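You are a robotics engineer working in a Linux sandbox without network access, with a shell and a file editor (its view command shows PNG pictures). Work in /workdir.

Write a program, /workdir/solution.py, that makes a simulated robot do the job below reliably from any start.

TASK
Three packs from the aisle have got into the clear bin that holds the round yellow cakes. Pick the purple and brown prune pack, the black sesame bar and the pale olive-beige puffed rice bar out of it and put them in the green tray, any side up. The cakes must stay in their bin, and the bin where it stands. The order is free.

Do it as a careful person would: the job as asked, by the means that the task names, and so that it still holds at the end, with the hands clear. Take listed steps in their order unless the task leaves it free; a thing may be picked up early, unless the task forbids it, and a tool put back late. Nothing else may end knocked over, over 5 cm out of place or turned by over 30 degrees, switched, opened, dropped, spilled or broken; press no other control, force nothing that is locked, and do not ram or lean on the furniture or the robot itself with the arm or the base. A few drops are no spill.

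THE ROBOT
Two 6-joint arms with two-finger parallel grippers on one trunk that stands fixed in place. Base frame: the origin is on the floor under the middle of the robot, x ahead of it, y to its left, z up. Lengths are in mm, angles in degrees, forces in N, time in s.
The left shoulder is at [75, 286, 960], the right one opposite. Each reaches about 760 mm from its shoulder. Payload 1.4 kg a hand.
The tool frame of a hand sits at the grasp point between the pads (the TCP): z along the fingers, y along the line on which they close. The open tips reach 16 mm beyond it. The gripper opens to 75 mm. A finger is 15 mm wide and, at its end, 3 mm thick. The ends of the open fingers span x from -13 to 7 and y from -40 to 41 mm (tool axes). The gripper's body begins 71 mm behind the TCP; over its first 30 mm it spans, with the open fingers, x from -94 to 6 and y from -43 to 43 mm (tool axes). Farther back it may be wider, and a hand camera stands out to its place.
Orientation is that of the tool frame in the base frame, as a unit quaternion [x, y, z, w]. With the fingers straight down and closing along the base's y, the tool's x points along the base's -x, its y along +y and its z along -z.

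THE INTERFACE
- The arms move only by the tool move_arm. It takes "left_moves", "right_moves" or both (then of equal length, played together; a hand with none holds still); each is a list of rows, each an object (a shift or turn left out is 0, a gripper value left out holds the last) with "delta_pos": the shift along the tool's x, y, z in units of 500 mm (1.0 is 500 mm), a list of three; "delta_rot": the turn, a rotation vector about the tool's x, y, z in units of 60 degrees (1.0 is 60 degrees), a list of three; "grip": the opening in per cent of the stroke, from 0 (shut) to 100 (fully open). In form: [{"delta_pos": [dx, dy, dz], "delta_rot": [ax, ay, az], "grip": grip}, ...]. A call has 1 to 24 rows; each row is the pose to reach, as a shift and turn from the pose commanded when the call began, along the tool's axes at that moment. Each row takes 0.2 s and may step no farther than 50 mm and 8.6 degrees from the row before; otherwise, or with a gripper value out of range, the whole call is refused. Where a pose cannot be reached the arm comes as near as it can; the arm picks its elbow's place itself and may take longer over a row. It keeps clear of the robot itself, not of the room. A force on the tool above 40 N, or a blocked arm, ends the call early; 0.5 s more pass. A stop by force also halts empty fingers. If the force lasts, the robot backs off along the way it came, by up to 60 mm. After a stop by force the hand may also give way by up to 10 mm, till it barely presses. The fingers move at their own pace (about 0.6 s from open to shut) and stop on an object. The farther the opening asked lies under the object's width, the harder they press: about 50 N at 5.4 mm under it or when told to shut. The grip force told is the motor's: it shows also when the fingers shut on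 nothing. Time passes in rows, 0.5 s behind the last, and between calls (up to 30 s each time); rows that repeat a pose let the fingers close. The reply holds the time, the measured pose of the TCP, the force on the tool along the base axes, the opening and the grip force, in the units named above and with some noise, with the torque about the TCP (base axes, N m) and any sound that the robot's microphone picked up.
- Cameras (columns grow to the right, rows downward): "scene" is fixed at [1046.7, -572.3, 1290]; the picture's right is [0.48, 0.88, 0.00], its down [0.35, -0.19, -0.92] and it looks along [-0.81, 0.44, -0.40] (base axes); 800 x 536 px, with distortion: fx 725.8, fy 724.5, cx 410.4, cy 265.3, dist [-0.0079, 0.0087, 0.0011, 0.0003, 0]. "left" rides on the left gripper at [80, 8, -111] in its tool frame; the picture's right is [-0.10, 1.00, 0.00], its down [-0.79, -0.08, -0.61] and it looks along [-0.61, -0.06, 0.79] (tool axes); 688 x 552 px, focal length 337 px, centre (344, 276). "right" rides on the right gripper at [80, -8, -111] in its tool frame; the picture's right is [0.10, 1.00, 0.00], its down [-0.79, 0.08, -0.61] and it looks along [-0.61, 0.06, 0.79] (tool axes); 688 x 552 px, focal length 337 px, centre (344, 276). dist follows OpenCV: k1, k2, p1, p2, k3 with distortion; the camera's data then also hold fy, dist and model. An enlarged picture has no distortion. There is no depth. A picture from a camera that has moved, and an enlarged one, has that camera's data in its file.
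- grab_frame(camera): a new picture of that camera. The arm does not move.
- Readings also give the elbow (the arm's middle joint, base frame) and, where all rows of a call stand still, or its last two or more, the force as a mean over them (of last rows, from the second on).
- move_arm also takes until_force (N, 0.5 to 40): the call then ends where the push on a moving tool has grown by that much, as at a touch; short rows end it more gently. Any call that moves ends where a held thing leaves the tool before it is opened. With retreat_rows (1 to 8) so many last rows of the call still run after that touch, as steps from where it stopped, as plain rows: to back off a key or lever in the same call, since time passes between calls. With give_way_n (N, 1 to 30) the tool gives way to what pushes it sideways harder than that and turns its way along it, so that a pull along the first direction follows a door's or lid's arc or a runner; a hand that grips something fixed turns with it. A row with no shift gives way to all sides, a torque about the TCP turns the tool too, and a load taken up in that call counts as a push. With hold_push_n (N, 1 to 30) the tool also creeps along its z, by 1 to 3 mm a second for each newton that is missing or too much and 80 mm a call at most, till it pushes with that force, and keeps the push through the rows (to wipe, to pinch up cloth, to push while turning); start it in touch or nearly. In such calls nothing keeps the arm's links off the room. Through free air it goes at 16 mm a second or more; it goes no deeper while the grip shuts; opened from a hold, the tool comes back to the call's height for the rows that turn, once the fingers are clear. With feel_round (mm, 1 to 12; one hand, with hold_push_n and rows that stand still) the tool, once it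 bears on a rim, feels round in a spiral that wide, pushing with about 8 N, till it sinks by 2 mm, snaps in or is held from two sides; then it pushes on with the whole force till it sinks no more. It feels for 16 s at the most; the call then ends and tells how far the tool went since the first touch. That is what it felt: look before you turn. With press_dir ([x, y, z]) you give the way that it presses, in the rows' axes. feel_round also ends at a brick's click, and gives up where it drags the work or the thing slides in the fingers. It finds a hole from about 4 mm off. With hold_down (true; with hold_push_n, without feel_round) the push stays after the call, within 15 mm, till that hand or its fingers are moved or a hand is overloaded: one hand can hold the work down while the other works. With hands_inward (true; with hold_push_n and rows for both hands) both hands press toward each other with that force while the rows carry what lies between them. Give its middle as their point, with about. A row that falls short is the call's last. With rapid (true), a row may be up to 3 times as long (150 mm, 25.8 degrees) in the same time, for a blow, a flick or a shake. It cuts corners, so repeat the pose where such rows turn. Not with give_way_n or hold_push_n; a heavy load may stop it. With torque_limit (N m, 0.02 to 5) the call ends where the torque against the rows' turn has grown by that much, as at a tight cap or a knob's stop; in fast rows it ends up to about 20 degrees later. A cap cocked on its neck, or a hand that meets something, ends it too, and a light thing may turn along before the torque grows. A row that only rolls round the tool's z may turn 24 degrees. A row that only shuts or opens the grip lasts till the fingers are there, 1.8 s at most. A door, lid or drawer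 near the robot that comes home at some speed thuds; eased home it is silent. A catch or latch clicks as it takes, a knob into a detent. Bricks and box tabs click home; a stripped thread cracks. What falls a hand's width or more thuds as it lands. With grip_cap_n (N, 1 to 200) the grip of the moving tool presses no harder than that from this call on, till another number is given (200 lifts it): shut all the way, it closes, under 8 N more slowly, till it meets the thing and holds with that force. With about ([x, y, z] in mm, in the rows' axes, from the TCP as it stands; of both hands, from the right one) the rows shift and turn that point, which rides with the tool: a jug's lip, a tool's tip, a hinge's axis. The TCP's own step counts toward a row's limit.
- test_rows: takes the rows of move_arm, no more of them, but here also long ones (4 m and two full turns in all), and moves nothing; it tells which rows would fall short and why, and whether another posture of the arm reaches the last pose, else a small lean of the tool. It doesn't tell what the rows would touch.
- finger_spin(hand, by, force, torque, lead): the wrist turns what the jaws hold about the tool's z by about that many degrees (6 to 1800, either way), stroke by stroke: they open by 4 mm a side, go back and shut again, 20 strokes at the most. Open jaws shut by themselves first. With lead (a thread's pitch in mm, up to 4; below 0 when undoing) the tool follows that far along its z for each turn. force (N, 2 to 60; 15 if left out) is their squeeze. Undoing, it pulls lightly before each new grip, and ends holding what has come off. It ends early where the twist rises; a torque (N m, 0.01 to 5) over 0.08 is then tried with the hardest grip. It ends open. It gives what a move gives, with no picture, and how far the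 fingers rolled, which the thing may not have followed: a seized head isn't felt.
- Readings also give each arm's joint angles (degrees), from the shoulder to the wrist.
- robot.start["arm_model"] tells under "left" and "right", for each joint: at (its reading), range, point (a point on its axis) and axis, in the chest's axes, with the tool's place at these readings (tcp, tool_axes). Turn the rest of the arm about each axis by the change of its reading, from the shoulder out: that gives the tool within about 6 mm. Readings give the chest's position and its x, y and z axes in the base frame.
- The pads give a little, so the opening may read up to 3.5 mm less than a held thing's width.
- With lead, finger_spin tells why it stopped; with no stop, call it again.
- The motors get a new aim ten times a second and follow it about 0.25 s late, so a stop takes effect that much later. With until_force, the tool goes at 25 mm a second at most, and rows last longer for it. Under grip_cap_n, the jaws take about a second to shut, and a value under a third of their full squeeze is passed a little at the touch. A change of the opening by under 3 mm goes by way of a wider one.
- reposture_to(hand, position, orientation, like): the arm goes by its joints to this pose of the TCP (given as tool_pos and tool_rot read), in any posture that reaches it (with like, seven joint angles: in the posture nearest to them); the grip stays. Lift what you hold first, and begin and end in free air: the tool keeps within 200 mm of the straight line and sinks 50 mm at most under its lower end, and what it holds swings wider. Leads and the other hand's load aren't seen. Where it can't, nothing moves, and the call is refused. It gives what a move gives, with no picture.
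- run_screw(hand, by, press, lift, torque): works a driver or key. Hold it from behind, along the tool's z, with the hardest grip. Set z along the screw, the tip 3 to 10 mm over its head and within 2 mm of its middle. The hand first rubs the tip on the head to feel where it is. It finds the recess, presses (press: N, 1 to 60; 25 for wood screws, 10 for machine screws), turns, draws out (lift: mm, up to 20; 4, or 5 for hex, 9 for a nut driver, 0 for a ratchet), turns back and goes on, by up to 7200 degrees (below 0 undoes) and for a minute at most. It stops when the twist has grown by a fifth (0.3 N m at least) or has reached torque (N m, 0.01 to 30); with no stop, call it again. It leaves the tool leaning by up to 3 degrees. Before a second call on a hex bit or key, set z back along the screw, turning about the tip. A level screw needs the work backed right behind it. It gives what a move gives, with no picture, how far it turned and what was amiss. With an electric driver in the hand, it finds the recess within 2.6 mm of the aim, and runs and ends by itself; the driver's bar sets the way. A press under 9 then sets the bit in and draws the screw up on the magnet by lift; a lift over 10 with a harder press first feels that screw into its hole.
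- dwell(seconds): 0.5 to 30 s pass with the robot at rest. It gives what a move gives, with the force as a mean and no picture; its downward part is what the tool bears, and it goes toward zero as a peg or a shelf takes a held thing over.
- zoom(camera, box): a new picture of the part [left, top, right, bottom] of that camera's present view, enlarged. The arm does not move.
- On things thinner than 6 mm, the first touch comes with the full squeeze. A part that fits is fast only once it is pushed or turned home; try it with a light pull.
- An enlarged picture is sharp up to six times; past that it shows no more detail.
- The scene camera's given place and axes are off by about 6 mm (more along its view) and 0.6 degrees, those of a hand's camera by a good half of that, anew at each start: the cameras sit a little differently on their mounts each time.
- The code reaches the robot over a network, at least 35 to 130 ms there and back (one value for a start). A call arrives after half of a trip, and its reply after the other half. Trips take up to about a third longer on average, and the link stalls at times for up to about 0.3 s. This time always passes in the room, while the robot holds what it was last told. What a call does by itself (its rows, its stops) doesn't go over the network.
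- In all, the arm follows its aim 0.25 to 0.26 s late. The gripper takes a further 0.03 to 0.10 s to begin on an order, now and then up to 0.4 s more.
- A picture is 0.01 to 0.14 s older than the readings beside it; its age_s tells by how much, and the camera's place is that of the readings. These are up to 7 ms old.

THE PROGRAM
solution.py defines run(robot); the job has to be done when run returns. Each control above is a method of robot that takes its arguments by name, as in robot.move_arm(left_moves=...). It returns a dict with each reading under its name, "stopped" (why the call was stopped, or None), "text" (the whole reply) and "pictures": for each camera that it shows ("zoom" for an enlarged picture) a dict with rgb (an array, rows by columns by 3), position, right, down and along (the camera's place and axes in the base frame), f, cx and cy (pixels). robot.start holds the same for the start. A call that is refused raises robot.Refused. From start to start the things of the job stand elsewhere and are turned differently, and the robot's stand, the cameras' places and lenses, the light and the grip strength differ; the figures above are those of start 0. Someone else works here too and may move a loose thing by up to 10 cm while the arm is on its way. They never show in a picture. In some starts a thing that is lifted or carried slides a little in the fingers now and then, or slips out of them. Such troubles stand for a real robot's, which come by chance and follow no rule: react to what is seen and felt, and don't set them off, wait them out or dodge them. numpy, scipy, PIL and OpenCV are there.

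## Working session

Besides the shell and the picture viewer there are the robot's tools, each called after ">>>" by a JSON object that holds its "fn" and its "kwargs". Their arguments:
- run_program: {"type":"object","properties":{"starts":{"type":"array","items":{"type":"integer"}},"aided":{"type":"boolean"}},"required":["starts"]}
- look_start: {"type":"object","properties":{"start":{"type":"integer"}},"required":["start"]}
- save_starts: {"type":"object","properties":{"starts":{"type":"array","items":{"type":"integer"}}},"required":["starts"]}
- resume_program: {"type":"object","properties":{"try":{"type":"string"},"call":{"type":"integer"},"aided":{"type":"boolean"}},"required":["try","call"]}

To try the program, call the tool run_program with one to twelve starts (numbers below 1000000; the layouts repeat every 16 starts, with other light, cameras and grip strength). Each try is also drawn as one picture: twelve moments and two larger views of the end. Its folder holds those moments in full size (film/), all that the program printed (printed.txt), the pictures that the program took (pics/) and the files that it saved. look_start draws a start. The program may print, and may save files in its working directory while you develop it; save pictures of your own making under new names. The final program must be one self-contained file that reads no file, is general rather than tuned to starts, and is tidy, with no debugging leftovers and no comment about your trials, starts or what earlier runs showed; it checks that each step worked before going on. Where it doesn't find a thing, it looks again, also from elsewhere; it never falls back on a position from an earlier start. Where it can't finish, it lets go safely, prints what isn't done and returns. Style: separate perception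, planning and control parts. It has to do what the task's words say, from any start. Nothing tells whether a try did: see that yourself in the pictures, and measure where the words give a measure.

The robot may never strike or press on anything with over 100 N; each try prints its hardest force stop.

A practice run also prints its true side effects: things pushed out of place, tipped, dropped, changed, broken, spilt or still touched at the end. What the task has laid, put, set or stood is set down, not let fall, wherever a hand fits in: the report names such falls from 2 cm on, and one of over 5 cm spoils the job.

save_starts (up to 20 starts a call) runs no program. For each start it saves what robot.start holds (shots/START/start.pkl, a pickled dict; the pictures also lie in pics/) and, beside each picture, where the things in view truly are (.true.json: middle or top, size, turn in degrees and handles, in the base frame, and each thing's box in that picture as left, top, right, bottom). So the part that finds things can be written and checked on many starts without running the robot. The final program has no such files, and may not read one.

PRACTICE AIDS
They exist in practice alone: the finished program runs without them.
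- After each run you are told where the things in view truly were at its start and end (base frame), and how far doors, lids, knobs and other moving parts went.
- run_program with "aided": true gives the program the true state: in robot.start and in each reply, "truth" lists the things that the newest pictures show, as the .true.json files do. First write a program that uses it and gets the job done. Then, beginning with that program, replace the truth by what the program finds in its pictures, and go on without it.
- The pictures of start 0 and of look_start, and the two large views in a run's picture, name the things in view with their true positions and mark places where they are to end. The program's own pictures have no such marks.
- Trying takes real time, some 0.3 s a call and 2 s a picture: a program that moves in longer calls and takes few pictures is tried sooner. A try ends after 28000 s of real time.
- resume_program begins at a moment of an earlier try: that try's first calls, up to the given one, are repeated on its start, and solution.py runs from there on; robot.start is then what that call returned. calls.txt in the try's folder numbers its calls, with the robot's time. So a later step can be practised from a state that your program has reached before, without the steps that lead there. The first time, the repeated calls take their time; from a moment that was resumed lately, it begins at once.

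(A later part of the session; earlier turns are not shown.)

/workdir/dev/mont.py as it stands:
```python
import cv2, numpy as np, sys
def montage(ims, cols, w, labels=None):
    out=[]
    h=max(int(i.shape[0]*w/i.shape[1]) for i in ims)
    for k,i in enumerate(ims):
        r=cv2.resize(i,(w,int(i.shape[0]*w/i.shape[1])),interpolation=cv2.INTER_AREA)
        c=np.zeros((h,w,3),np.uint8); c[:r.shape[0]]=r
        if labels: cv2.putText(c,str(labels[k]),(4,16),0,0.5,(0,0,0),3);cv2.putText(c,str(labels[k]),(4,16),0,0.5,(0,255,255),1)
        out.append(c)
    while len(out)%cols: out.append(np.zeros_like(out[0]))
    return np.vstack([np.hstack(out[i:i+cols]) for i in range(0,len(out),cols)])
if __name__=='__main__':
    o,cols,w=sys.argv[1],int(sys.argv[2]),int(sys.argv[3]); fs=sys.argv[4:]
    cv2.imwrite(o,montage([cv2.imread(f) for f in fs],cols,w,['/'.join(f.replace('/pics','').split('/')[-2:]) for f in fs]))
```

View /tmp/m.jpg

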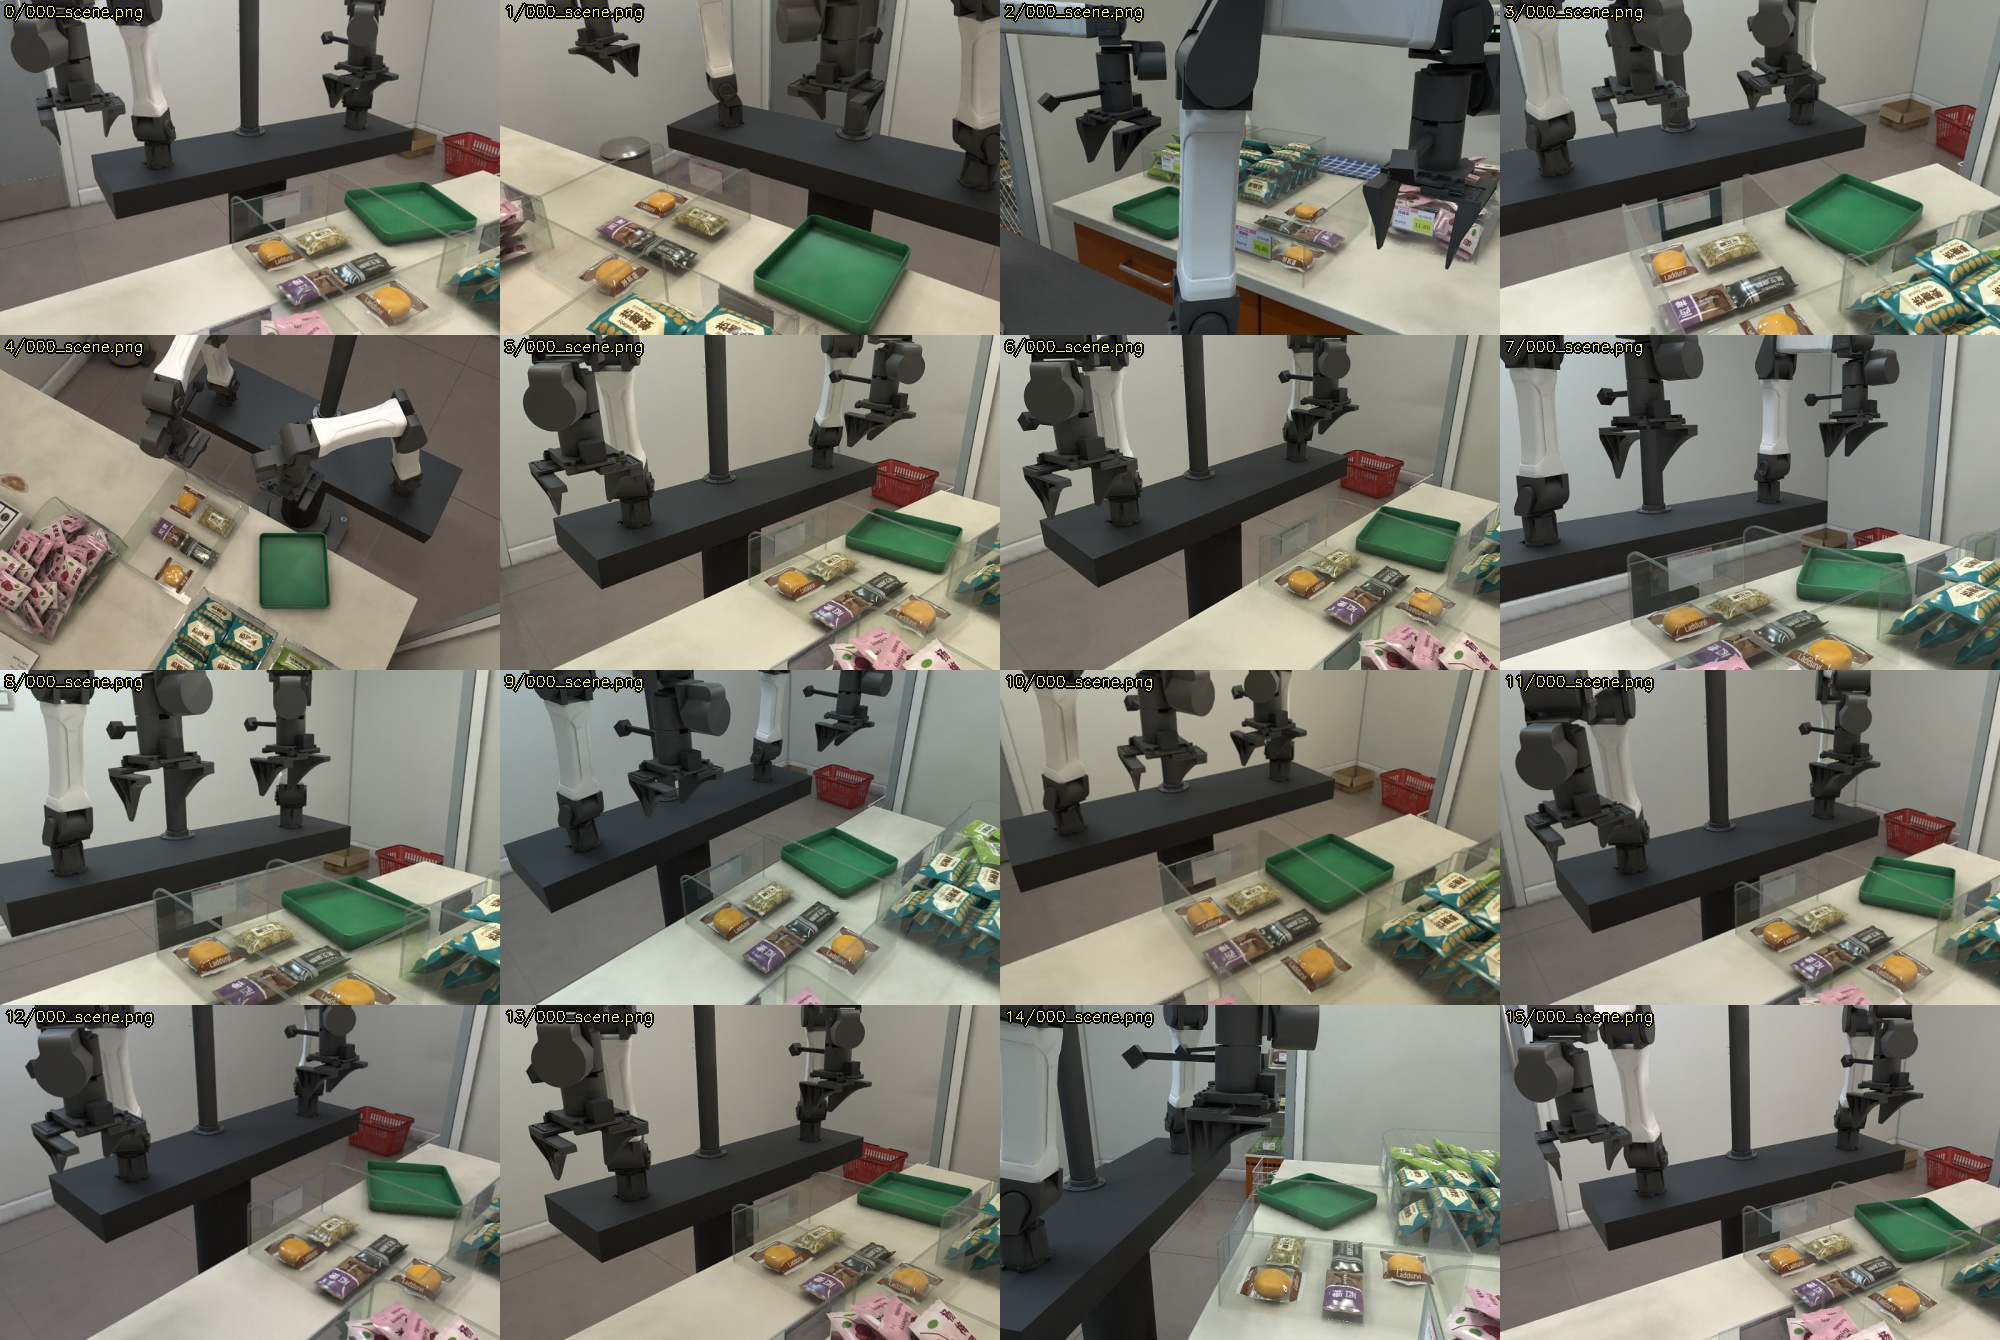

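```bash
cd /workdir; python3 dev/mont.py /tmp/m.jpg 2 1000 shots/14/pics/000_scene.png shots/7/pics/000_scene.png shots/2/pics/000_scene.png shots/4/pics/000_scene.png
```

```text
(no output)
```

View /tmp/m.jpg

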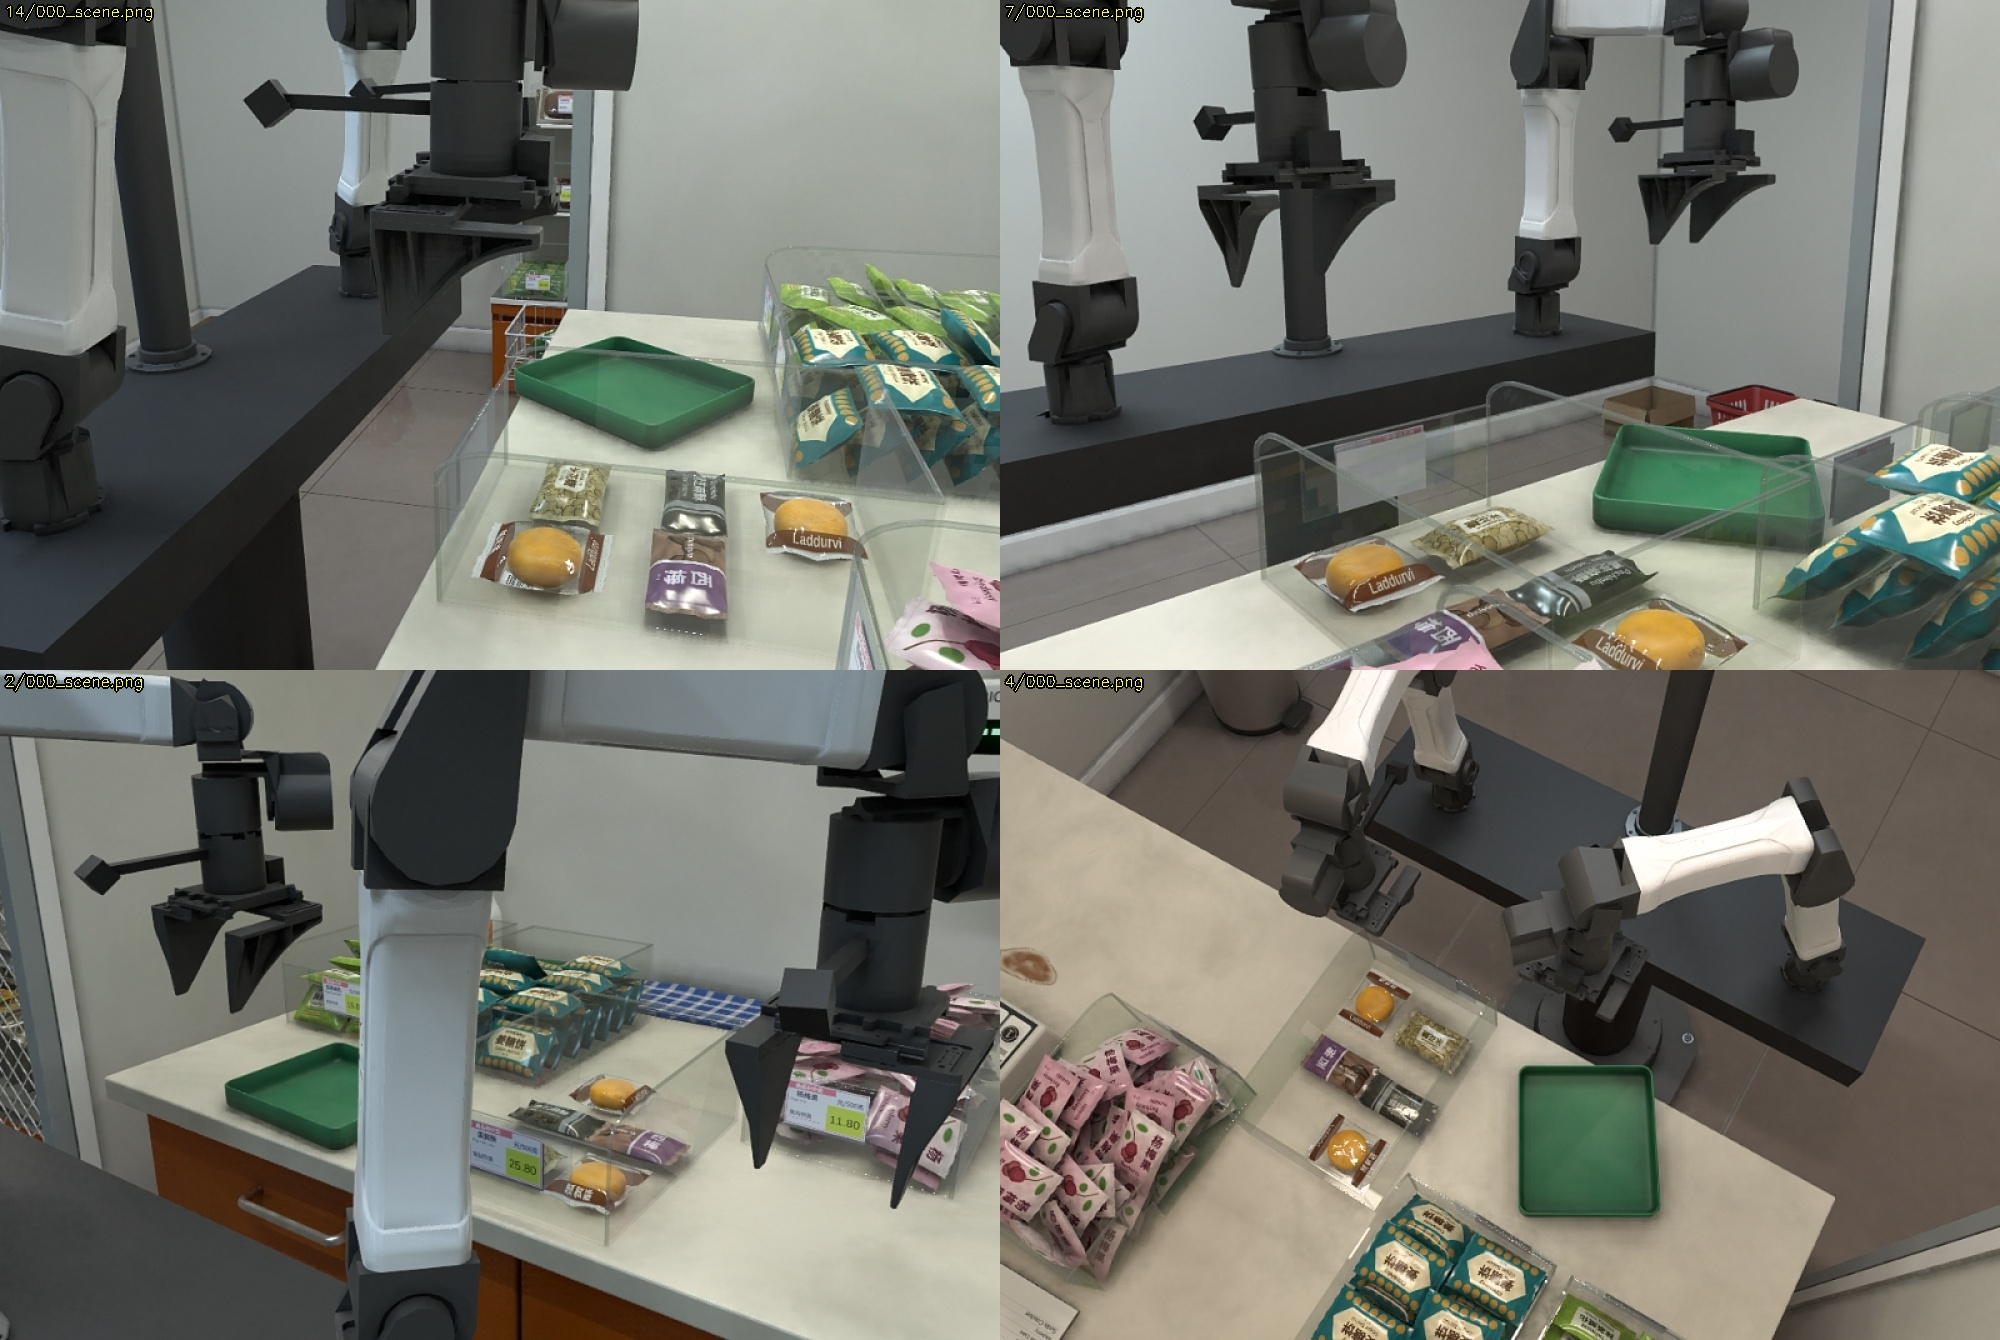

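```bash
cd /workdir; cat > dev/kin.py <<'E'
import numpy as np
from scipy.spatial.transform import Rotation as Rot
def rot(v):
    import cv2
    return cv2.Rodrigues(np.asarray(v,float))[0]
def rotvec(R): return Rot.from_matrix(R).as_rotvec()
DOWN=np.diag([-1.,1,-1])
def tool_axes(yaw,lean=0,roll=0):
    # yaw: heading of tool x (camera side); lean>0 raises camera side; roll about tool x
    return rot([0,0,np.radians(yaw-180)])@DOWN@rot([np.radians(roll),0,0])@rot([0,np.radians(lean),0])
class Kin:
    def __init__(s,start,hand):
        m=start['arm_model'][hand]; k=[0,1,3,4,5,6]
        C=np.array(start['chest axes']).T; c=np.array(start['chest position'])
        s.at=np.array(m['at'])[k]; s.rng=np.array(m['range'])[k]
        s.pt=np.array(m['point'])[k]@C.T+c; s.ax=np.array(m['axis'])[k]@C.T
        s.ax/=np.linalg.norm(s.ax,axis=1)[:,None]
        s.tcp=C@np.array(m['tcp'])+c; s.R=Rot.from_matrix(C@np.array(m['tool_axes']).T).as_matrix()
    def fk(s,q):
        R=np.eye(3);t=np.zeros(3);P=[];A=[]
        for p,a,d in zip(s.pt,s.ax,np.radians(q-s.at)):
            P.append(R@p+t);A.append(R@a)
            r=rot(a*d); t=t+R@(p-r@p); R=R@r
        return R@s.tcp+t,R@s.R,np.array(P),np.array(A)
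    def ik(s,p,R,q=None):
        q=np.array(s.at if q is None else q,float)
        for i in range(60):
            t,r,P,A=s.fk(q)
            e=np.r_[p-t,200*rotvec(R@r.T)]
            if np.linalg.norm(e)<0.1:break
            J=np.vstack([np.cross(A,t-P).T,200*A.T])
            d=np.degrees(np.linalg.solve(J.T@J+25*np.eye(6),J.T@e))
            d*=min(1,25/np.abs(d).max())
            q=np.clip(q+d,s.rng[:,0],s.rng[:,1])
        return q,np.linalg.norm(e)
E
cat > /tmp/t.py <<'E'
import sys; sys.path.insert(0,'dev')
from kin import *
import pickle
np.set_printoptions(precision=1,suppress=True,linewidth=200)
d=pickle.load(open('shots/0/start.pkl','rb'))
K={h:Kin(d,h) for h in('left','right')}
print(tool_axes(90,20,0), tool_axes(90,0,10))
print(K['right'].fk(np.array([0,0,0,0,90,0.])))
for s in (3,7):
  e=pickle.load(open(f'shots/{s}/start.pkl','rb'))
  for h in K: print(K[h].fk(np.array(e[h+'_joint angles'])[[0,1,3,4,5,6]])[0],e[h+'_tool_pos'])
for n,p,yaw in [('prune',(565,-210),-90),('prune',(565,-160),-90),('prune',(515,-160),-90),('ses',(569,-106),90),('ses',(569,-56),90),('ses',(519,-56),90),('rice',(465,-115),90),('rice',(415,-65),90)]:
  for h in K:
    for y,lean in ((yaw,0),(yaw,15),(yaw,25),(-yaw,-35)):
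      for roll in (0,5,10,15,20):
        R=tool_axes(y,lean,roll); 
        if R[0,2]<0: R=tool_axes(y,lean,-roll)
        q,e=K[h].ik(np.r_[p,820],R)
        if e<1: print(n,p,h,y,lean,roll,q);break
      else: print(n,p,h,y,lean,'--',q,round(e))
E
python3 /tmp/t.py
```

```text
[[-0.   1.  -0. ]
 [ 0.9  0.   0.3]
 [ 0.3  0.  -0.9]] [[-0.   1.  -0.2]
 [ 1.   0.  -0. ]
 [ 0.  -0.2 -1. ]]
(array([  64.2, -300. , 1709.2]), array([[ 1.,  0.,  0.],
       [-0.,  1., -0.],
       [-0.,  0.,  1.]]), array([[  60.1, -300. ,  919.1],
       [  80.1, -299.9,  960. ],
       [  80.1, -300.1, 1224. ],
       [  20.2, -299.9, 1469. ],
       [ -19.3, -299.9, 1543. ],
       [  20.2, -300. , 1578.2]]), array([[ 0.,  0.,  1.],
       [ 0.,  1.,  0.],
       [ 0.,  1.,  0.],
       [ 0.,  1.,  0.],
       [ 1., -0.,  0.],
       [ 0., -0.,  1.]]))
[ 268.4   73.3 1021.9] [268.1, 73.7, 1021.8]
[ 295.6 -162.7 1024.6] [295.1, -163.0, 1024.3]
[ 305.9  297.8 1020.9] [305.7, 298.0, 1020.9]
[ 274.4 -189.4 1021.1] [274.4, -189.5, 1021.2]
prune (565, -210) left -90 0 -- [ 46.   87.1   3.   74.2 104.4 118. ] 119
prune (565, -210) left -90 15 -- [ 43.   88.3   3.8  62.4  92.2 118. ] 78
prune (565, -210) left -90 25 -- [ 41.   88.1   7.9  52.5  83.5 118. ] 60
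prune (565, -210) left 90 -35 -- [ 45.1  88.9   2.1  50.1  78.1 -47.1] 59
prune (565, -210) right -90 0 0 [ 14.9  71.6  28.2  80.1  90.  -75.1]
prune (565, -210) right -90 15 5 [ 19.7  71.6  32.3  76.5 105.8 -69.6]
prune (565, -210) right -90 25 10 [ 22.6  72.3  35.2  73.6 116.8 -65. ]
prune (565, -210) right 90 -35 5 [ 16.9  71.1  30.6  85.1 124.7 110.6]
prune (565, -160) left -90 0 -- [ 42.8  83.4   9.6  70.7 103.6 118. ] 84
prune (565, -160) left -90 15 -- [ 39.5  76.5  27.   51.3  90.7 118. ] 44
prune (565, -160) left -90 25 -- [ 37.2  82.8  17.6  48.9  81.2 118. ] 43
prune (565, -160) left 90 -35 -- [ 41.7  76.1  27.   38.9  76.  -49.8] 27
prune (565, -160) right -90 0 5 [ 20.6  68.4  34.9  72.   91.8 -69.5]
prune (565, -160) right -90 15 10 [ 25.2  74.2  27.5  75.8 107.8 -63.9]
prune (565, -160) right -90 25 15 [ 28.   80.8  18.5  80.  118.9 -58.8]
prune (565, -160) right 90 -35 10 [ 22.7  73.6  26.   86.7 125.7 117.9]
prune (515, -160) left -90 0 -- [ 46.1  73.3  28.9  63.1 104.3 118. ] 69
prune (515, -160) left -90 15 -- [ 42.7  70.   39.1  46.2  92.  118. ] 42
prune (515, -160) left -90 25 -- [ 40.4  64.1  55.3  29.7  83.1 118. ] 35
prune (515, -160) left 90 -35 20 [ 45.1  70.3  37.9  33.7  78.1 -47.2]
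prune (515, -160) right -90 0 0 [ 22.   57.2  56.2  66.5  90.  -68. ]
prune (515, -160) right -90 15 0 [ 26.4  68.   39.5  79.3 103.4 -62.8]
prune (515, -160) right -90 25 5 [ 29.4  70.6  38.4  79.8 114.  -57.6]
prune (515, -160) right 90 -35 -- [ 26.5  47.   78.7  54.6 129.7 118. ] 18
ses (569, -106) left 90 0 -- [ 44.9  71.5  34.5  57.  103.8 -47.8] 81
ses (569, -106) left 90 15 -- [ 47.   73.9  32.9  67.7 114.6 -42.3] 126
ses (569, -106) left 90 25 -- [ 48.1  75.8  32.1  75.  120.7 -37.2] 156
ses (569, -106) left -90 -35 -- [ 45.7  83.1  12.1  88.  129.6 118. ] 141
ses (569, -106) right 90 0 5 [ 16.9  64.6  42.3  68.3  91.4 106.8]
ses (569, -106) right 90 15 0 [ 12.   67.8  39.7  69.3  75.3 102.4]
ses (569, -106) right 90 25 0 [  9.4  66.1  47.1  62.5  65.3 100.3]
ses (569, -106) right -90 -35 0 [ 14.8  66.1  40.5  63.2  56.3 -72.1]
ses (569, -56) left 90 0 -- [ 41.5  86.9   2.   75.  103.1 -50.6] 54
ses (569, -56) left 90 15 -- [ 44.   73.   34.   66.6 114.5 -45.6] 91
ses (569, -56) left 90 25 -- [ 45.2  75.1  33.   74.  121.2 -40.7] 121
ses (569, -56) left -90 -35 -- [ 42.8  75.5  27.   77.  130.3 118. ] 92
ses (569, -56) right 90 0 5 [ 22.   78.9  13.7  82.6  91.9 112. ]
ses (569, -56) right 90 15 0 [ 17.3  75.2  25.   75.2  75.7 107.9]
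ses (569, -56) right 90 25 0 [ 14.7  69.2  41.   63.   65.9 106.2]
ses (569, -56) right -90 -35 0 [ 20.   72.9  27.3  66.4  57.4 -66.1]
ses (519, -56) left 90 0 -- [ 44.8  86.3   2.   76.9 103.9 -47. ] 21
ses (519, -56) left 90 15 -- [ 47.3  72.   35.3  68.1 114.7 -41.8] 60
ses (519, -56) left 90 25 -- [ 48.5  74.3  34.1  74.9 120.9 -36.8] 87
ses (519, -56) left -90 -35 -- [ 46.1  72.4  32.6  76.8 129.9 118. ] 87
ses (519, -56) right 90 0 0 [ 23.6  60.6  49.8  69.6  90.  113.5]
ses (519, -56) right 90 15 0 [ 19.1  55.   64.5  55.5  75.8 109.7]
ses (519, -56) right 90 25 0 [ 16.3  53.8  71.   47.8  66.1 107.8]
ses (519, -56) right -90 -35 0 [ 21.9  53.4  65.1  46.8  57.9 -63.8]
rice (465, -115) left 90 0 -- [ 52.8  86.4   2.   78.7 105.8 -39.1] 32
rice (465, -115) left 90 15 -- [ 54.8  72.1  35.3  71.  114.8 -33.7] 74
rice (465, -115) left 90 25 -- [ 55.7  74.4  34.1  75.2 119.8 -28.7] 94
rice (465, -115) left -90 -35 -- [ 54.2  71.2  35.6  76.4 129.5 118. ] 117
rice (465, -115) right 90 0 0 [ 19.2  41.8  84.6  53.7  90.  109.2]
rice (465, -115) right 90 15 0 [ 13.8  40.   91.9  44.4  75.4 104.3]
rice (465, -115) right 90 25 0 [ 10.5  40.7  95.3  39.2  65.4 101.5]
rice (465, -115) right -90 -35 0 [ 17.3  38.3  92.2  37.8  56.8 -69.2]
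rice (415, -65) left 90 0 5 [ 50.2  78.9  13.7  84.   93.8 -39.9]
rice (415, -65) left 90 15 -- [ 56.   87.7   2.   88.  114.8 -31. ] 14
rice (415, -65) left 90 25 -- [ 57.   72.4  37.   75.5 119.5 -27.1] 35
rice (415, -65) left -90 -35 -- [ 55.8  73.8  28.2  88.  130.1 118. ] 129
rice (415, -65) right 90 0 0 [ 28.3  36.5  93.6  49.9  90.  118. ]
rice (415, -65) right 90 15 0 [ 22.8  33.5 103.2  37.3  76.2 113.5]
rice (415, -65) right 90 25 0 [ 19.4  33.5 108.1  29.6  66.5 111.2]
rice (415, -65) right -90 -35 0 [ 26.4  31.8 103.5  27.4  59.1 -58.9]
```

```bash
cd /workdir; cat > dev/explore1.py <<'E'
import pickle, time
LOG=[]
def rec(tag,r):
    LOG.append((tag,{k:v for k,v in r.items()}))
class Arm:
    def __init__(s,robot,hand):
        s.robot=robot;s.hand=hand;s.kin=Kin(robot.start,hand);s.read(robot.start);s.cp,s.cR=s.p.copy(),s.R.copy()
    def read(s,r):
        s.p=np.array(r[s.hand+'_tool_pos']);s.R=Rot.from_quat(r[s.hand+'_tool_rot']).as_matrix()
        s.q=np.array(r[s.hand+'_joint angles'])[[0,1,3,4,5,6]];s.f=np.array(r[s.hand+'_ft_force'])
    def go(s,p,R,grip=None,step=35,**kw):
        d=s.cR.T@(np.array(p,float)-s.cp);w=np.degrees(rotvec(s.cR.T@R))
        n=int(max(1,np.ceil(np.linalg.norm(d)/step),np.ceil(np.linalg.norm(w)/8)))
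        rows=[{'delta_pos':list(d*k/n/500),'delta_rot':list(w*k/n/60)} for k in range(1,n+1)]
        if grip is not None:
            for r in rows:r['grip']=grip
        t=time.time()
        r=s.robot.move_arm(**{s.hand+'_moves':rows},**kw)
        s.cp,s.cR=np.array(p,float),R;s.read(r)
        print(s.hand,'go',s.cp,'err',s.p-s.cp,np.degrees(rotvec(s.R@R.T)),'q',s.q,'f',s.f,r['stopped'],list(r.get('pictures',{})),r['t'],round(time.time()-t,1))
        return r
def run(robot):
    np.set_printoptions(precision=1,suppress=True,linewidth=200)
    T={o['name']:o for o in (robot.start['truth']['things'] if isinstance(robot.start['truth'],dict) else robot.start['truth'])}
    print(robot.start['truth'])
    a=Arm(robot,'right');l=Arm(robot,'left')
    b=np.array(T['egg yolk cake bin']['centre'])
    def shot(tag,cams=('right',)):
        for c in cams: rec(tag+'_'+c,robot.grab_frame(camera=c))
    r=l.go([300,330,1020],DOWN);print(r['text'],r.keys())
    a.go([b[0]-120,b[1],1020],DOWN);shot('a',('right','scene'))
    a.go([b[0]-40,b[1],1000],DOWN);shot('b')
    a.go([b[0]-40,b[1],1000],DOWN,grip=0);shot('b0')
    a.go([b[0]-40,b[1]+20,1030],tool_axes(90,25,-10),grip=100);shot('c',('right','scene'))
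    p=np.array(T['puffed rice bar']['centre'])
    a.go(p+[0,-20,140],tool_axes(90,15,0));shot('d',('right','scene'))
    a.go(p+[0,-10,60],tool_axes(90,15,0));shot('e',('right','scene'))
    a.go(p+[0,-20,170],tool_axes(90,15,0))
    a.go([b[0]-40,b[1],1000],DOWN)
    p=np.array(T['prune pack']['centre'])
    a.go(p+[-10,20,150],tool_axes(-90,15,12));shot('f',('right','scene'))
    a.go(p+[0,10,60],tool_axes(-90,15,10));shot('g',('right','scene'))
    rec('z',robot.zoom(camera='scene',box=[360,260,760,536]))
    a.go(p+[-10,20,150],tool_axes(-90,15,12))
    pickle.dump(LOG,open('log.pkl','wb'))
E
cat dev/kin.py dev/explore1.py > solution.py
```

```text
(no output)
```

>>> {"fn": "run_program", "kwargs": {"starts": [0], "aided": true}}

```text
start 0: the program ran to its end; ended at 20 s after 27 calls; force stops 0; side effects: none; picture: runs/002_start0/film.png
truly, at the start (base frame, mm): prune pack middle [565.0, -210.0, 815.0], turned -90.0 degrees; returns tray middle [456.0, 112.0, 815.0], turned 76.0 degrees; sesame bar middle [569.0, -106.0, 814.0], turned -90.0 degrees; puffed rice bar middle [465.0, -115.0, 818.0], turned -90.0 degrees; egg cake pack middle [460.0, -220.0, 819.0], turned 0.0 degrees; egg yolk cake bin middle [549.0, -160.0, 862.0], turned -90.0 degrees
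truly, at the end (base frame, mm): prune pack middle [565.0, -211.0, 815.0], turned -90.0 degrees; returns tray middle [456.0, 112.0, 815.0], turned 76.0 degrees; sesame bar middle [569.0, -107.0, 814.0], turned -90.0 degrees; puffed rice bar middle [465.0, -115.0, 818.0], turned -90.0 degrees; egg cake pack middle [460.0, -220.0, 819.0], turned 0.0 degrees; egg yolk cake bin middle [549.0, -160.0, 862.0], turned -90.0 degrees; egg cake pack middle [660.0, -130.0, 819.0], turned -90.0 degrees; bayberry sachet middle [716.0, -351.0, 880.0], turned 61.0 degrees; bayberry sachet middle [739.0, -334.0, 897.0], turned -92.0 degrees; bayberry sachet middle [713.0, -366.0, 846.0], turned -149.0 degrees; bayberry sachet middle [719.0, -348.0, 813.0], turned 68.0 degrees; bayberry sachet middle [751.0, -349.0, 858.0], turned 82.0 degrees; bayberry sachet middle [774.0, -350.0, 905.0], turned -74.0 degrees; bayberry sachet middle [690.0, -462.0, 849.0], turned 173.0 degrees; bayberry sachet middle [759.0, -348.0, 824.0], turned -93.0 degrees; bayberry sachet middle [807.0, -333.0, 905.0], turned 88.0 degrees
1225.8]
right_tool_pos: [235.5, -491.5, 1023.2]
right_tool_rot: [0.0, 1.0, -0.007, -0.001]
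right_ft_force: [0.0, 0.5, 1.1]
right_torque: [-0.01, 0.03, -0.02]
right_opening: 75.1
right_grip_force: 0.1
right_joint angles: [-40.7, 4.5, 0.0, 90.1, 85.0, 90.7, -40.7]
right_elbow: [89.6, -327.6, 1220.8]
left joints allow a turn about the tool's z of: [120.0, -130.0]
chest position: [0.2, -0.0, 960.0]
chest axes: [[1.0, 0.0, 0.0], [0.0, 1.0, 0.0], [0.0, 0.0, 1.0]] dict_keys(['stopped', 'text', 't', 'left_tool_pos', 'left_tool_rot', 'left_ft_force', 'left_torque', 'left_opening', 'left_grip_force', 'left_joint angles', 'left_elbow', 'right_tool_pos', 'right_tool_rot', 'right_ft_force', 'right_torque', 'right_opening', 'right_grip_force', 'right_joint angles', 'right_elbow', "left joints allow a turn about the tool's z of", 'chest position', 'chest axes', 'truth', 'pictures'])
right go [ 429. -160. 1020.] err [-51.7 -91.4  -1.6] [ 0.2 -1.4  0. ] q [ 7.7 20.3 71.5 86.7 90.   7.7] f [ 0.3  0.7 -0.9] None [] 4.5 1.6
right go [ 509. -160. 1000.] err [-114.2  -89.6   11. ] [ 0.2 -1.5 -0.1] q [ 7.6 24.4 67.5 86.6 90.   7.6] f [-4.8  0.  -3.2] None [] 5.5 0.6
right go [ 509. -160. 1000.] err [-113.7  -90.4   11.5] [ 0.1 -1.7 -0.1] q [ 7.5 24.4 67.4 86.6 90.1  7.6] f [-3.7 -0.2 -3.4] None [] 6.9 1.0
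right go [ 509. -140. 1030.] err [-112.9 -108.4  -18.1] [-26.5 -12.7  78.9] q [ 6.1 24.4 67.4 86.6 87.9 12.8] f [-7.1 -0.6 -4.7] None [] 8.1 0.8
right go [ 465. -135.  958.] err [ -56.7 -168.2   -9.8] [-25.1 -11.   78.9] q [ 2.2 19.3 88.5 64.6 98.8 12.2] f [5.2 0.5 2.6] None [] 9.4 0.9
right go [ 465. -125.  878.] err [ -54.6 -180.9   58. ] [-22.4 -14.5  79.9] q [ 0.1 19.1 91.3 60.9 94.6  8.9] f [-6.2  1.  31.4] None [] 10.7 1.3
right go [ 465. -135.  988.] err [ -70.3 -164.7  -17. ] [-24.7 -11.   79.2] q [ 2.7 16.4 87.1 69.3 98.6 12.6] f [ 0.4 -0.1 -3.4] None [] 12.2 1.4
right go [ 509. -160. 1000.] err [-87.8 -97.3  -8.8] [-25.1 -10.8  78.6] q [ 20.9   7.5  99.6  55.4 108.3 -61.8] f [2.6 1.1 1.7] None [] 15.2 1.9
right go [ 555. -190.  965.] err [-103.7  -46.3   11.8] [-13.2 -12.3  45.2] q [  23.4   -0.5  120.8   29.7  111.3 -117.3] f [3.3 1.2 1. ] None [] 17.4 1.5
right go [ 565. -200.  875.] err [-101.   -35.    85.4] [-12.6 -15.3  45. ] q [  22.8    2.8  122.    23.9  111.3 -117.8] f [-2.1  0.2  2.7] None [] 18.5 1.2
right go [ 555. -190.  965.] err [-132.6  -36.8   61.6] [-12.2 -13.2  45.1] q [  27.2   -7.7  115.7   42.5  112.3 -113.4] f [-1.3 -3.7 -2.9] None [] 19.8 1.1
```

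```bash
cd /workdir; ls runs runs/002_start0 runs/002_start0/pics; cut -c1-400 runs/002_start0/calls.txt | head -12; python3 - <<'E'
import sys; sys.path.insert(0,'dev')
from kin import *
import pickle
np.set_printoptions(precision=1,suppress=True,linewidth=200)
d=pickle.load(open('shots/0/start.pkl','rb'))
K=Kin(d,'right')
for f in np.linspace(0,1,12):
    p=np.array([235,-491,1023])*(1-f)+f*np.array([429,-160,1020]); print(p,K.ik(p,DOWN))
L=pickle.load(open('runs/002_start0/log.pkl','rb'))
print(L[0][1]['text'], L[0][1].keys())
print(L[-1][1]['text'], {k:(v if k!='rgb' else v.shape) for k,v in L[-1][1]['pictures']['zoom'].items()})
E
```

```text
runs:
002_start0

runs/002_start0:
calls.txt
film
film.png
log.pkl
pics
printed.txt
solution.py

runs/002_start0/pics:
000_left.json
000_left.png
000_right.json
000_right.png
000_scene.json
000_scene.png
003_right.json
003_right.png
004_scene.json
004_scene.png
006_right.json
006_right.png
008_right.json
008_right.png
010_right.json
010_right.png
011_scene.json
011_scene.png
013_right.json
013_right.png
014_scene.json
014_scene.png
016_right.json
016_right.png
017_scene.json
017_scene.png
022_right.json
022_right.png
023_scene.json
023_scene.png
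025_right.json
025_right.png
026_scene.json
026_scene.png
027_zoom.json
027_zoom.png
1 2.2 s move_arm
2 4.5 s move_arm
3 4.6 s grab_frame
4 4.7 s grab_frame
5 5.5 s move_arm
6 5.5 s grab_frame
7 6.9 s move_arm
8 7.0 s grab_frame
9 8.1 s move_arm
10 8.1 s grab_frame
11 8.2 s grab_frame
12 9.4 s move_arm
[ 235. -491. 1023.] (array([-41.1,   4.7,  89.9,  85.4,  90. , -41.1]), np.float64(0.022807557163368623))
[ 252.6 -460.9 1022.7] (array([-34.2,   3.7,  91.1,  85.2,  90. , -34.2]), np.float64(0.008160507470916104))
[ 270.3 -430.8 1022.5] (array([-27.2,   3.6,  91.2,  85.2,  90. , -27.2]), np.float64(0.00022943039011785106))
[ 287.9 -400.7 1022.2] (array([-20.3,   4.5,  90.3,  85.2,  90. , -20.3]), np.float64(0.0016371901593940836))
[ 305.5 -370.6 1021.9] (array([-13.7,   6.3,  88.4,  85.3,  90. , -13.7]), np.float64(0.01148161112850423))
[ 323.2 -340.5 1021.6] (array([-7.5,  8.9, 85.5, 85.6, 90. , -7.5]), np.float64(0.00026445516741954093))
[ 340.8 -310.5 1021.4] (array([-1.8, 12.3, 81.4, 86.2, 90. , -1.8]), np.float64(0.002296068131614021))
[ 358.5 -280.4 1021.1] (array([ 3.3, 16.6, 76.1, 87.3, 90. ,  3.3]), np.float64(0.01850117712322654))
[ 376.1 -250.3 1020.8] (array([ 7.9, 21.7, 69.3, 88. , 90. ,  7.9]), np.float64(5.50139194587524))
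[ 393.7 -220.2 1020.5] (array([12. , 27.8, 60.4, 88. , 90. , 11.9]), np.float64(21.004706486665487))
[ 411.4 -190.1 1020.3] (array([15.6, 35.8, 47.1, 88. , 90. , 15.5]), np.float64(49.568939638948336))
[ 429. -160. 1020.] (array([18.7, 52.2, 15.2, 88. , 90. , 18.7]), np.float64(97.20850094144429))
taken dict_keys(['stopped', 'text', 'taken', 'truth', 'pictures'])
1.94 times; it has an f, cx and cy of its own {'position': array([1046.7, -572.3, 1290. ]), 'right': array([0.5, 0.9, 0. ]), 'down': array([ 0.3, -0.2, -0.9]), 'along': array([-0.8,  0.4, -0.4]), 'f': 1410.5, 'cx': 108.9, 'cy': 10.6, 'age_s': 0.104, 'rgb': (538, 800, 3)}
```

View /workdir/runs/002_start0/film.png

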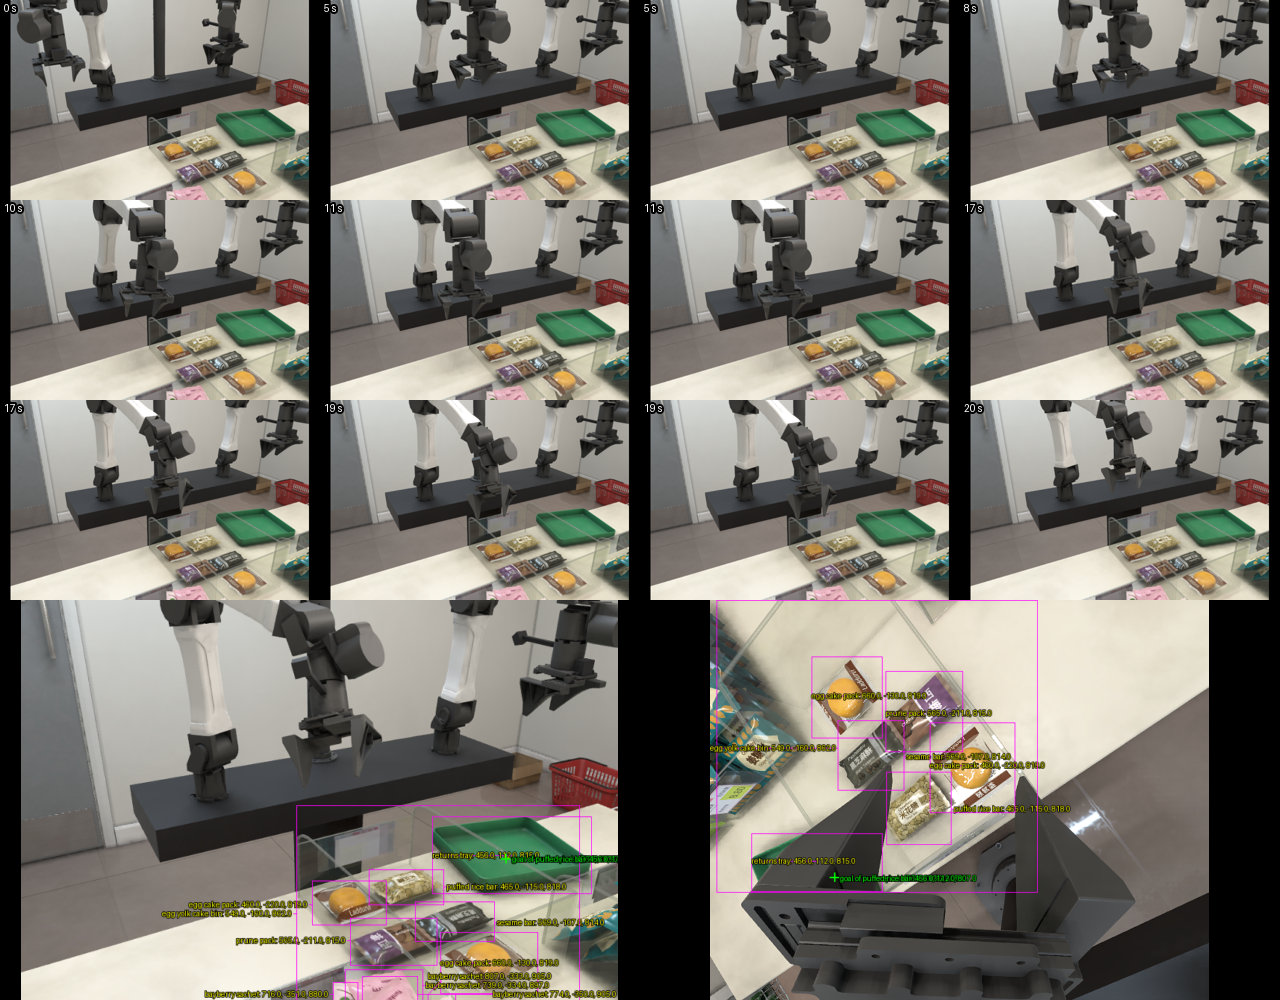

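```bash
cd /workdir; cat > dev/armx.py <<'E'
import pickle, time
LOG=[]
class Arm:
    def __init__(s,robot,hand):
        s.robot=robot;s.hand=hand;s.kin=Kin(robot.start,hand);s.kin.rng=s.kin.rng+[3,-3];s.read(robot.start);s.cp,s.cR=s.p.copy(),s.R.copy()
    def read(s,r):
        s.r=r
        s.p=np.array(r[s.hand+'_tool_pos']);s.R=Rot.from_quat(r[s.hand+'_tool_rot']).as_matrix()
        s.q=np.array(r[s.hand+'_joint angles'])[[0,1,3,4,5,6]];s.f=np.array(r[s.hand+'_ft_force'])
    def go(s,p,R,grip=None,step=35,line=False,**kw):
        p=np.array(p,float)
        q1,e=s.kin.ik(p,R,s.q)
        if e>1: print('UNREACH',p,q1,e);return
        q0,_=s.kin.ik(s.cp,s.cR,s.q)
        for n in range(1,200):
            if line: P=[(s.cp+(p-s.cp)*k/n,s.cR@rot(rotvec(s.cR.T@R)*k/n)) for k in range(n+1)]
            else: P=[(s.cp,s.cR)]+[s.kin.fk(q0+(q1-q0)*k/n)[:2] for k in range(1,n+1)]
            if all(np.linalg.norm(a[0]-b[0])<step and np.linalg.norm(rotvec(a[1].T@b[1]))<np.radians(8) for a,b in zip(P,P[1:])):break
        P=P[1:]
        while P:
            C,P=P[:16],P[16:]
            rows=[{'delta_pos':list(s.cR.T@(a-s.cp)/500),'delta_rot':list(np.degrees(rotvec(s.cR.T@b))/60)} for a,b in C]
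            if grip is not None:
                for r in rows:r['grip']=grip
            r=s.robot.move_arm(**{s.hand+'_moves':rows},**kw)
            s.cp,s.cR=C[-1];s.read(r)
        print(s.hand,'go',s.cp,'err',s.p-s.cp,np.degrees(rotvec(s.R@R.T)),'q',s.q,'f',s.f,r['stopped'],r['t'],r[s.hand+'_opening'],r[s.hand+'_grip_force'])
        return r
E
cat > dev/explore1.py <<'E'
def run(robot):
    np.set_printoptions(precision=1,suppress=True,linewidth=200)
    T={o['name']:o for o in robot.start['truth']}
    a=Arm(robot,'right');l=Arm(robot,'left')
    b=np.array(T['egg yolk cake bin']['centre'])
    def shot(tag,cams=('right',)):
        for c in cams: LOG.append((tag+'_'+c,dict(robot.grab_frame(camera=c)),dict(a.r)))
    r=l.go([300,330,1010],DOWN)
    a.go([420,-170,1020],tool_axes(190,-12));shot('a',('right','scene'))
    a.go([420,-170,1020],tool_axes(190,-12),grip=0);shot('a0')
    a.go([b[0]-60,b[1]+20,1030],tool_axes(90,25,-20),grip=100);shot('c',('right','scene'))
    p=np.array(T['puffed rice bar']['centre'])
    a.go(p+[0,-20,140],tool_axes(90,15,-4));shot('d',('right','scene'))
    a.go(p+[0,-10,60],tool_axes(90,15,0),line=True);shot('e',('right','scene'))
    a.go(p+[0,-20,150],tool_axes(90,15,-4),line=True)
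    p=np.array(T['sesame bar']['centre'])
    a.go(p+[-10,-20,140],tool_axes(90,15,-15));shot('d2',('right','scene'))
    a.go(p+[0,-10,60],tool_axes(90,15,-7),line=True);shot('e2',('right','scene'))
    a.go(p+[-10,-20,150],tool_axes(90,15,-17),line=True)
    p=np.array(T['prune pack']['centre'])
    a.go([b[0]-60,b[1]-20,1030],tool_axes(-90,25,25),grip=100);shot('c2',('right','scene'))
    a.go(p+[-20,20,150],tool_axes(-90,15,20));shot('f',('right','scene'))
    a.go(p+[-5,10,60],tool_axes(-90,15,14),line=True);shot('g',('right','scene'))
    a.go(p+[-20,20,150],tool_axes(-90,15,20),line=True)
    p=np.array(T['returns tray']['centre'])
    a.go([p[0]-70,p[1]-70,1000],tool_axes(160,0,-35));shot('t',('right','scene'))
    pickle.dump(LOG,open('log.pkl','wb'))
E
cat dev/kin.py dev/armx.py dev/explore1.py > solution.py; python3 -c "
from solution import *
print(tool_axes(90,25,-20),tool_axes(-90,25,25),tool_axes(190,-12),tool_axes(160,0,-35))"
```

```text
[[-1.44543958e-01  9.39692621e-01  3.09975519e-01]
 [ 9.06307787e-01  5.75395780e-17  4.22618262e-01]
 [ 3.97131262e-01  3.42020143e-01 -8.51650740e-01]] [[-1.78606195e-01 -9.06307787e-01  3.83022222e-01]
 [-9.06307787e-01 -1.66486040e-16 -4.22618262e-01]
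 [ 3.83022222e-01 -4.22618262e-01 -8.21393805e-01]] [[-0.96328734 -0.17364818  0.20475305]
 [-0.16985355  0.98480775  0.03610349]
 [-0.20791169  0.         -0.9781476 ]] [[-0.93969262  0.2801665   0.19617469]
 [ 0.34202014  0.76975113  0.53898554]
 [ 0.          0.57357644 -0.81915204]]
```

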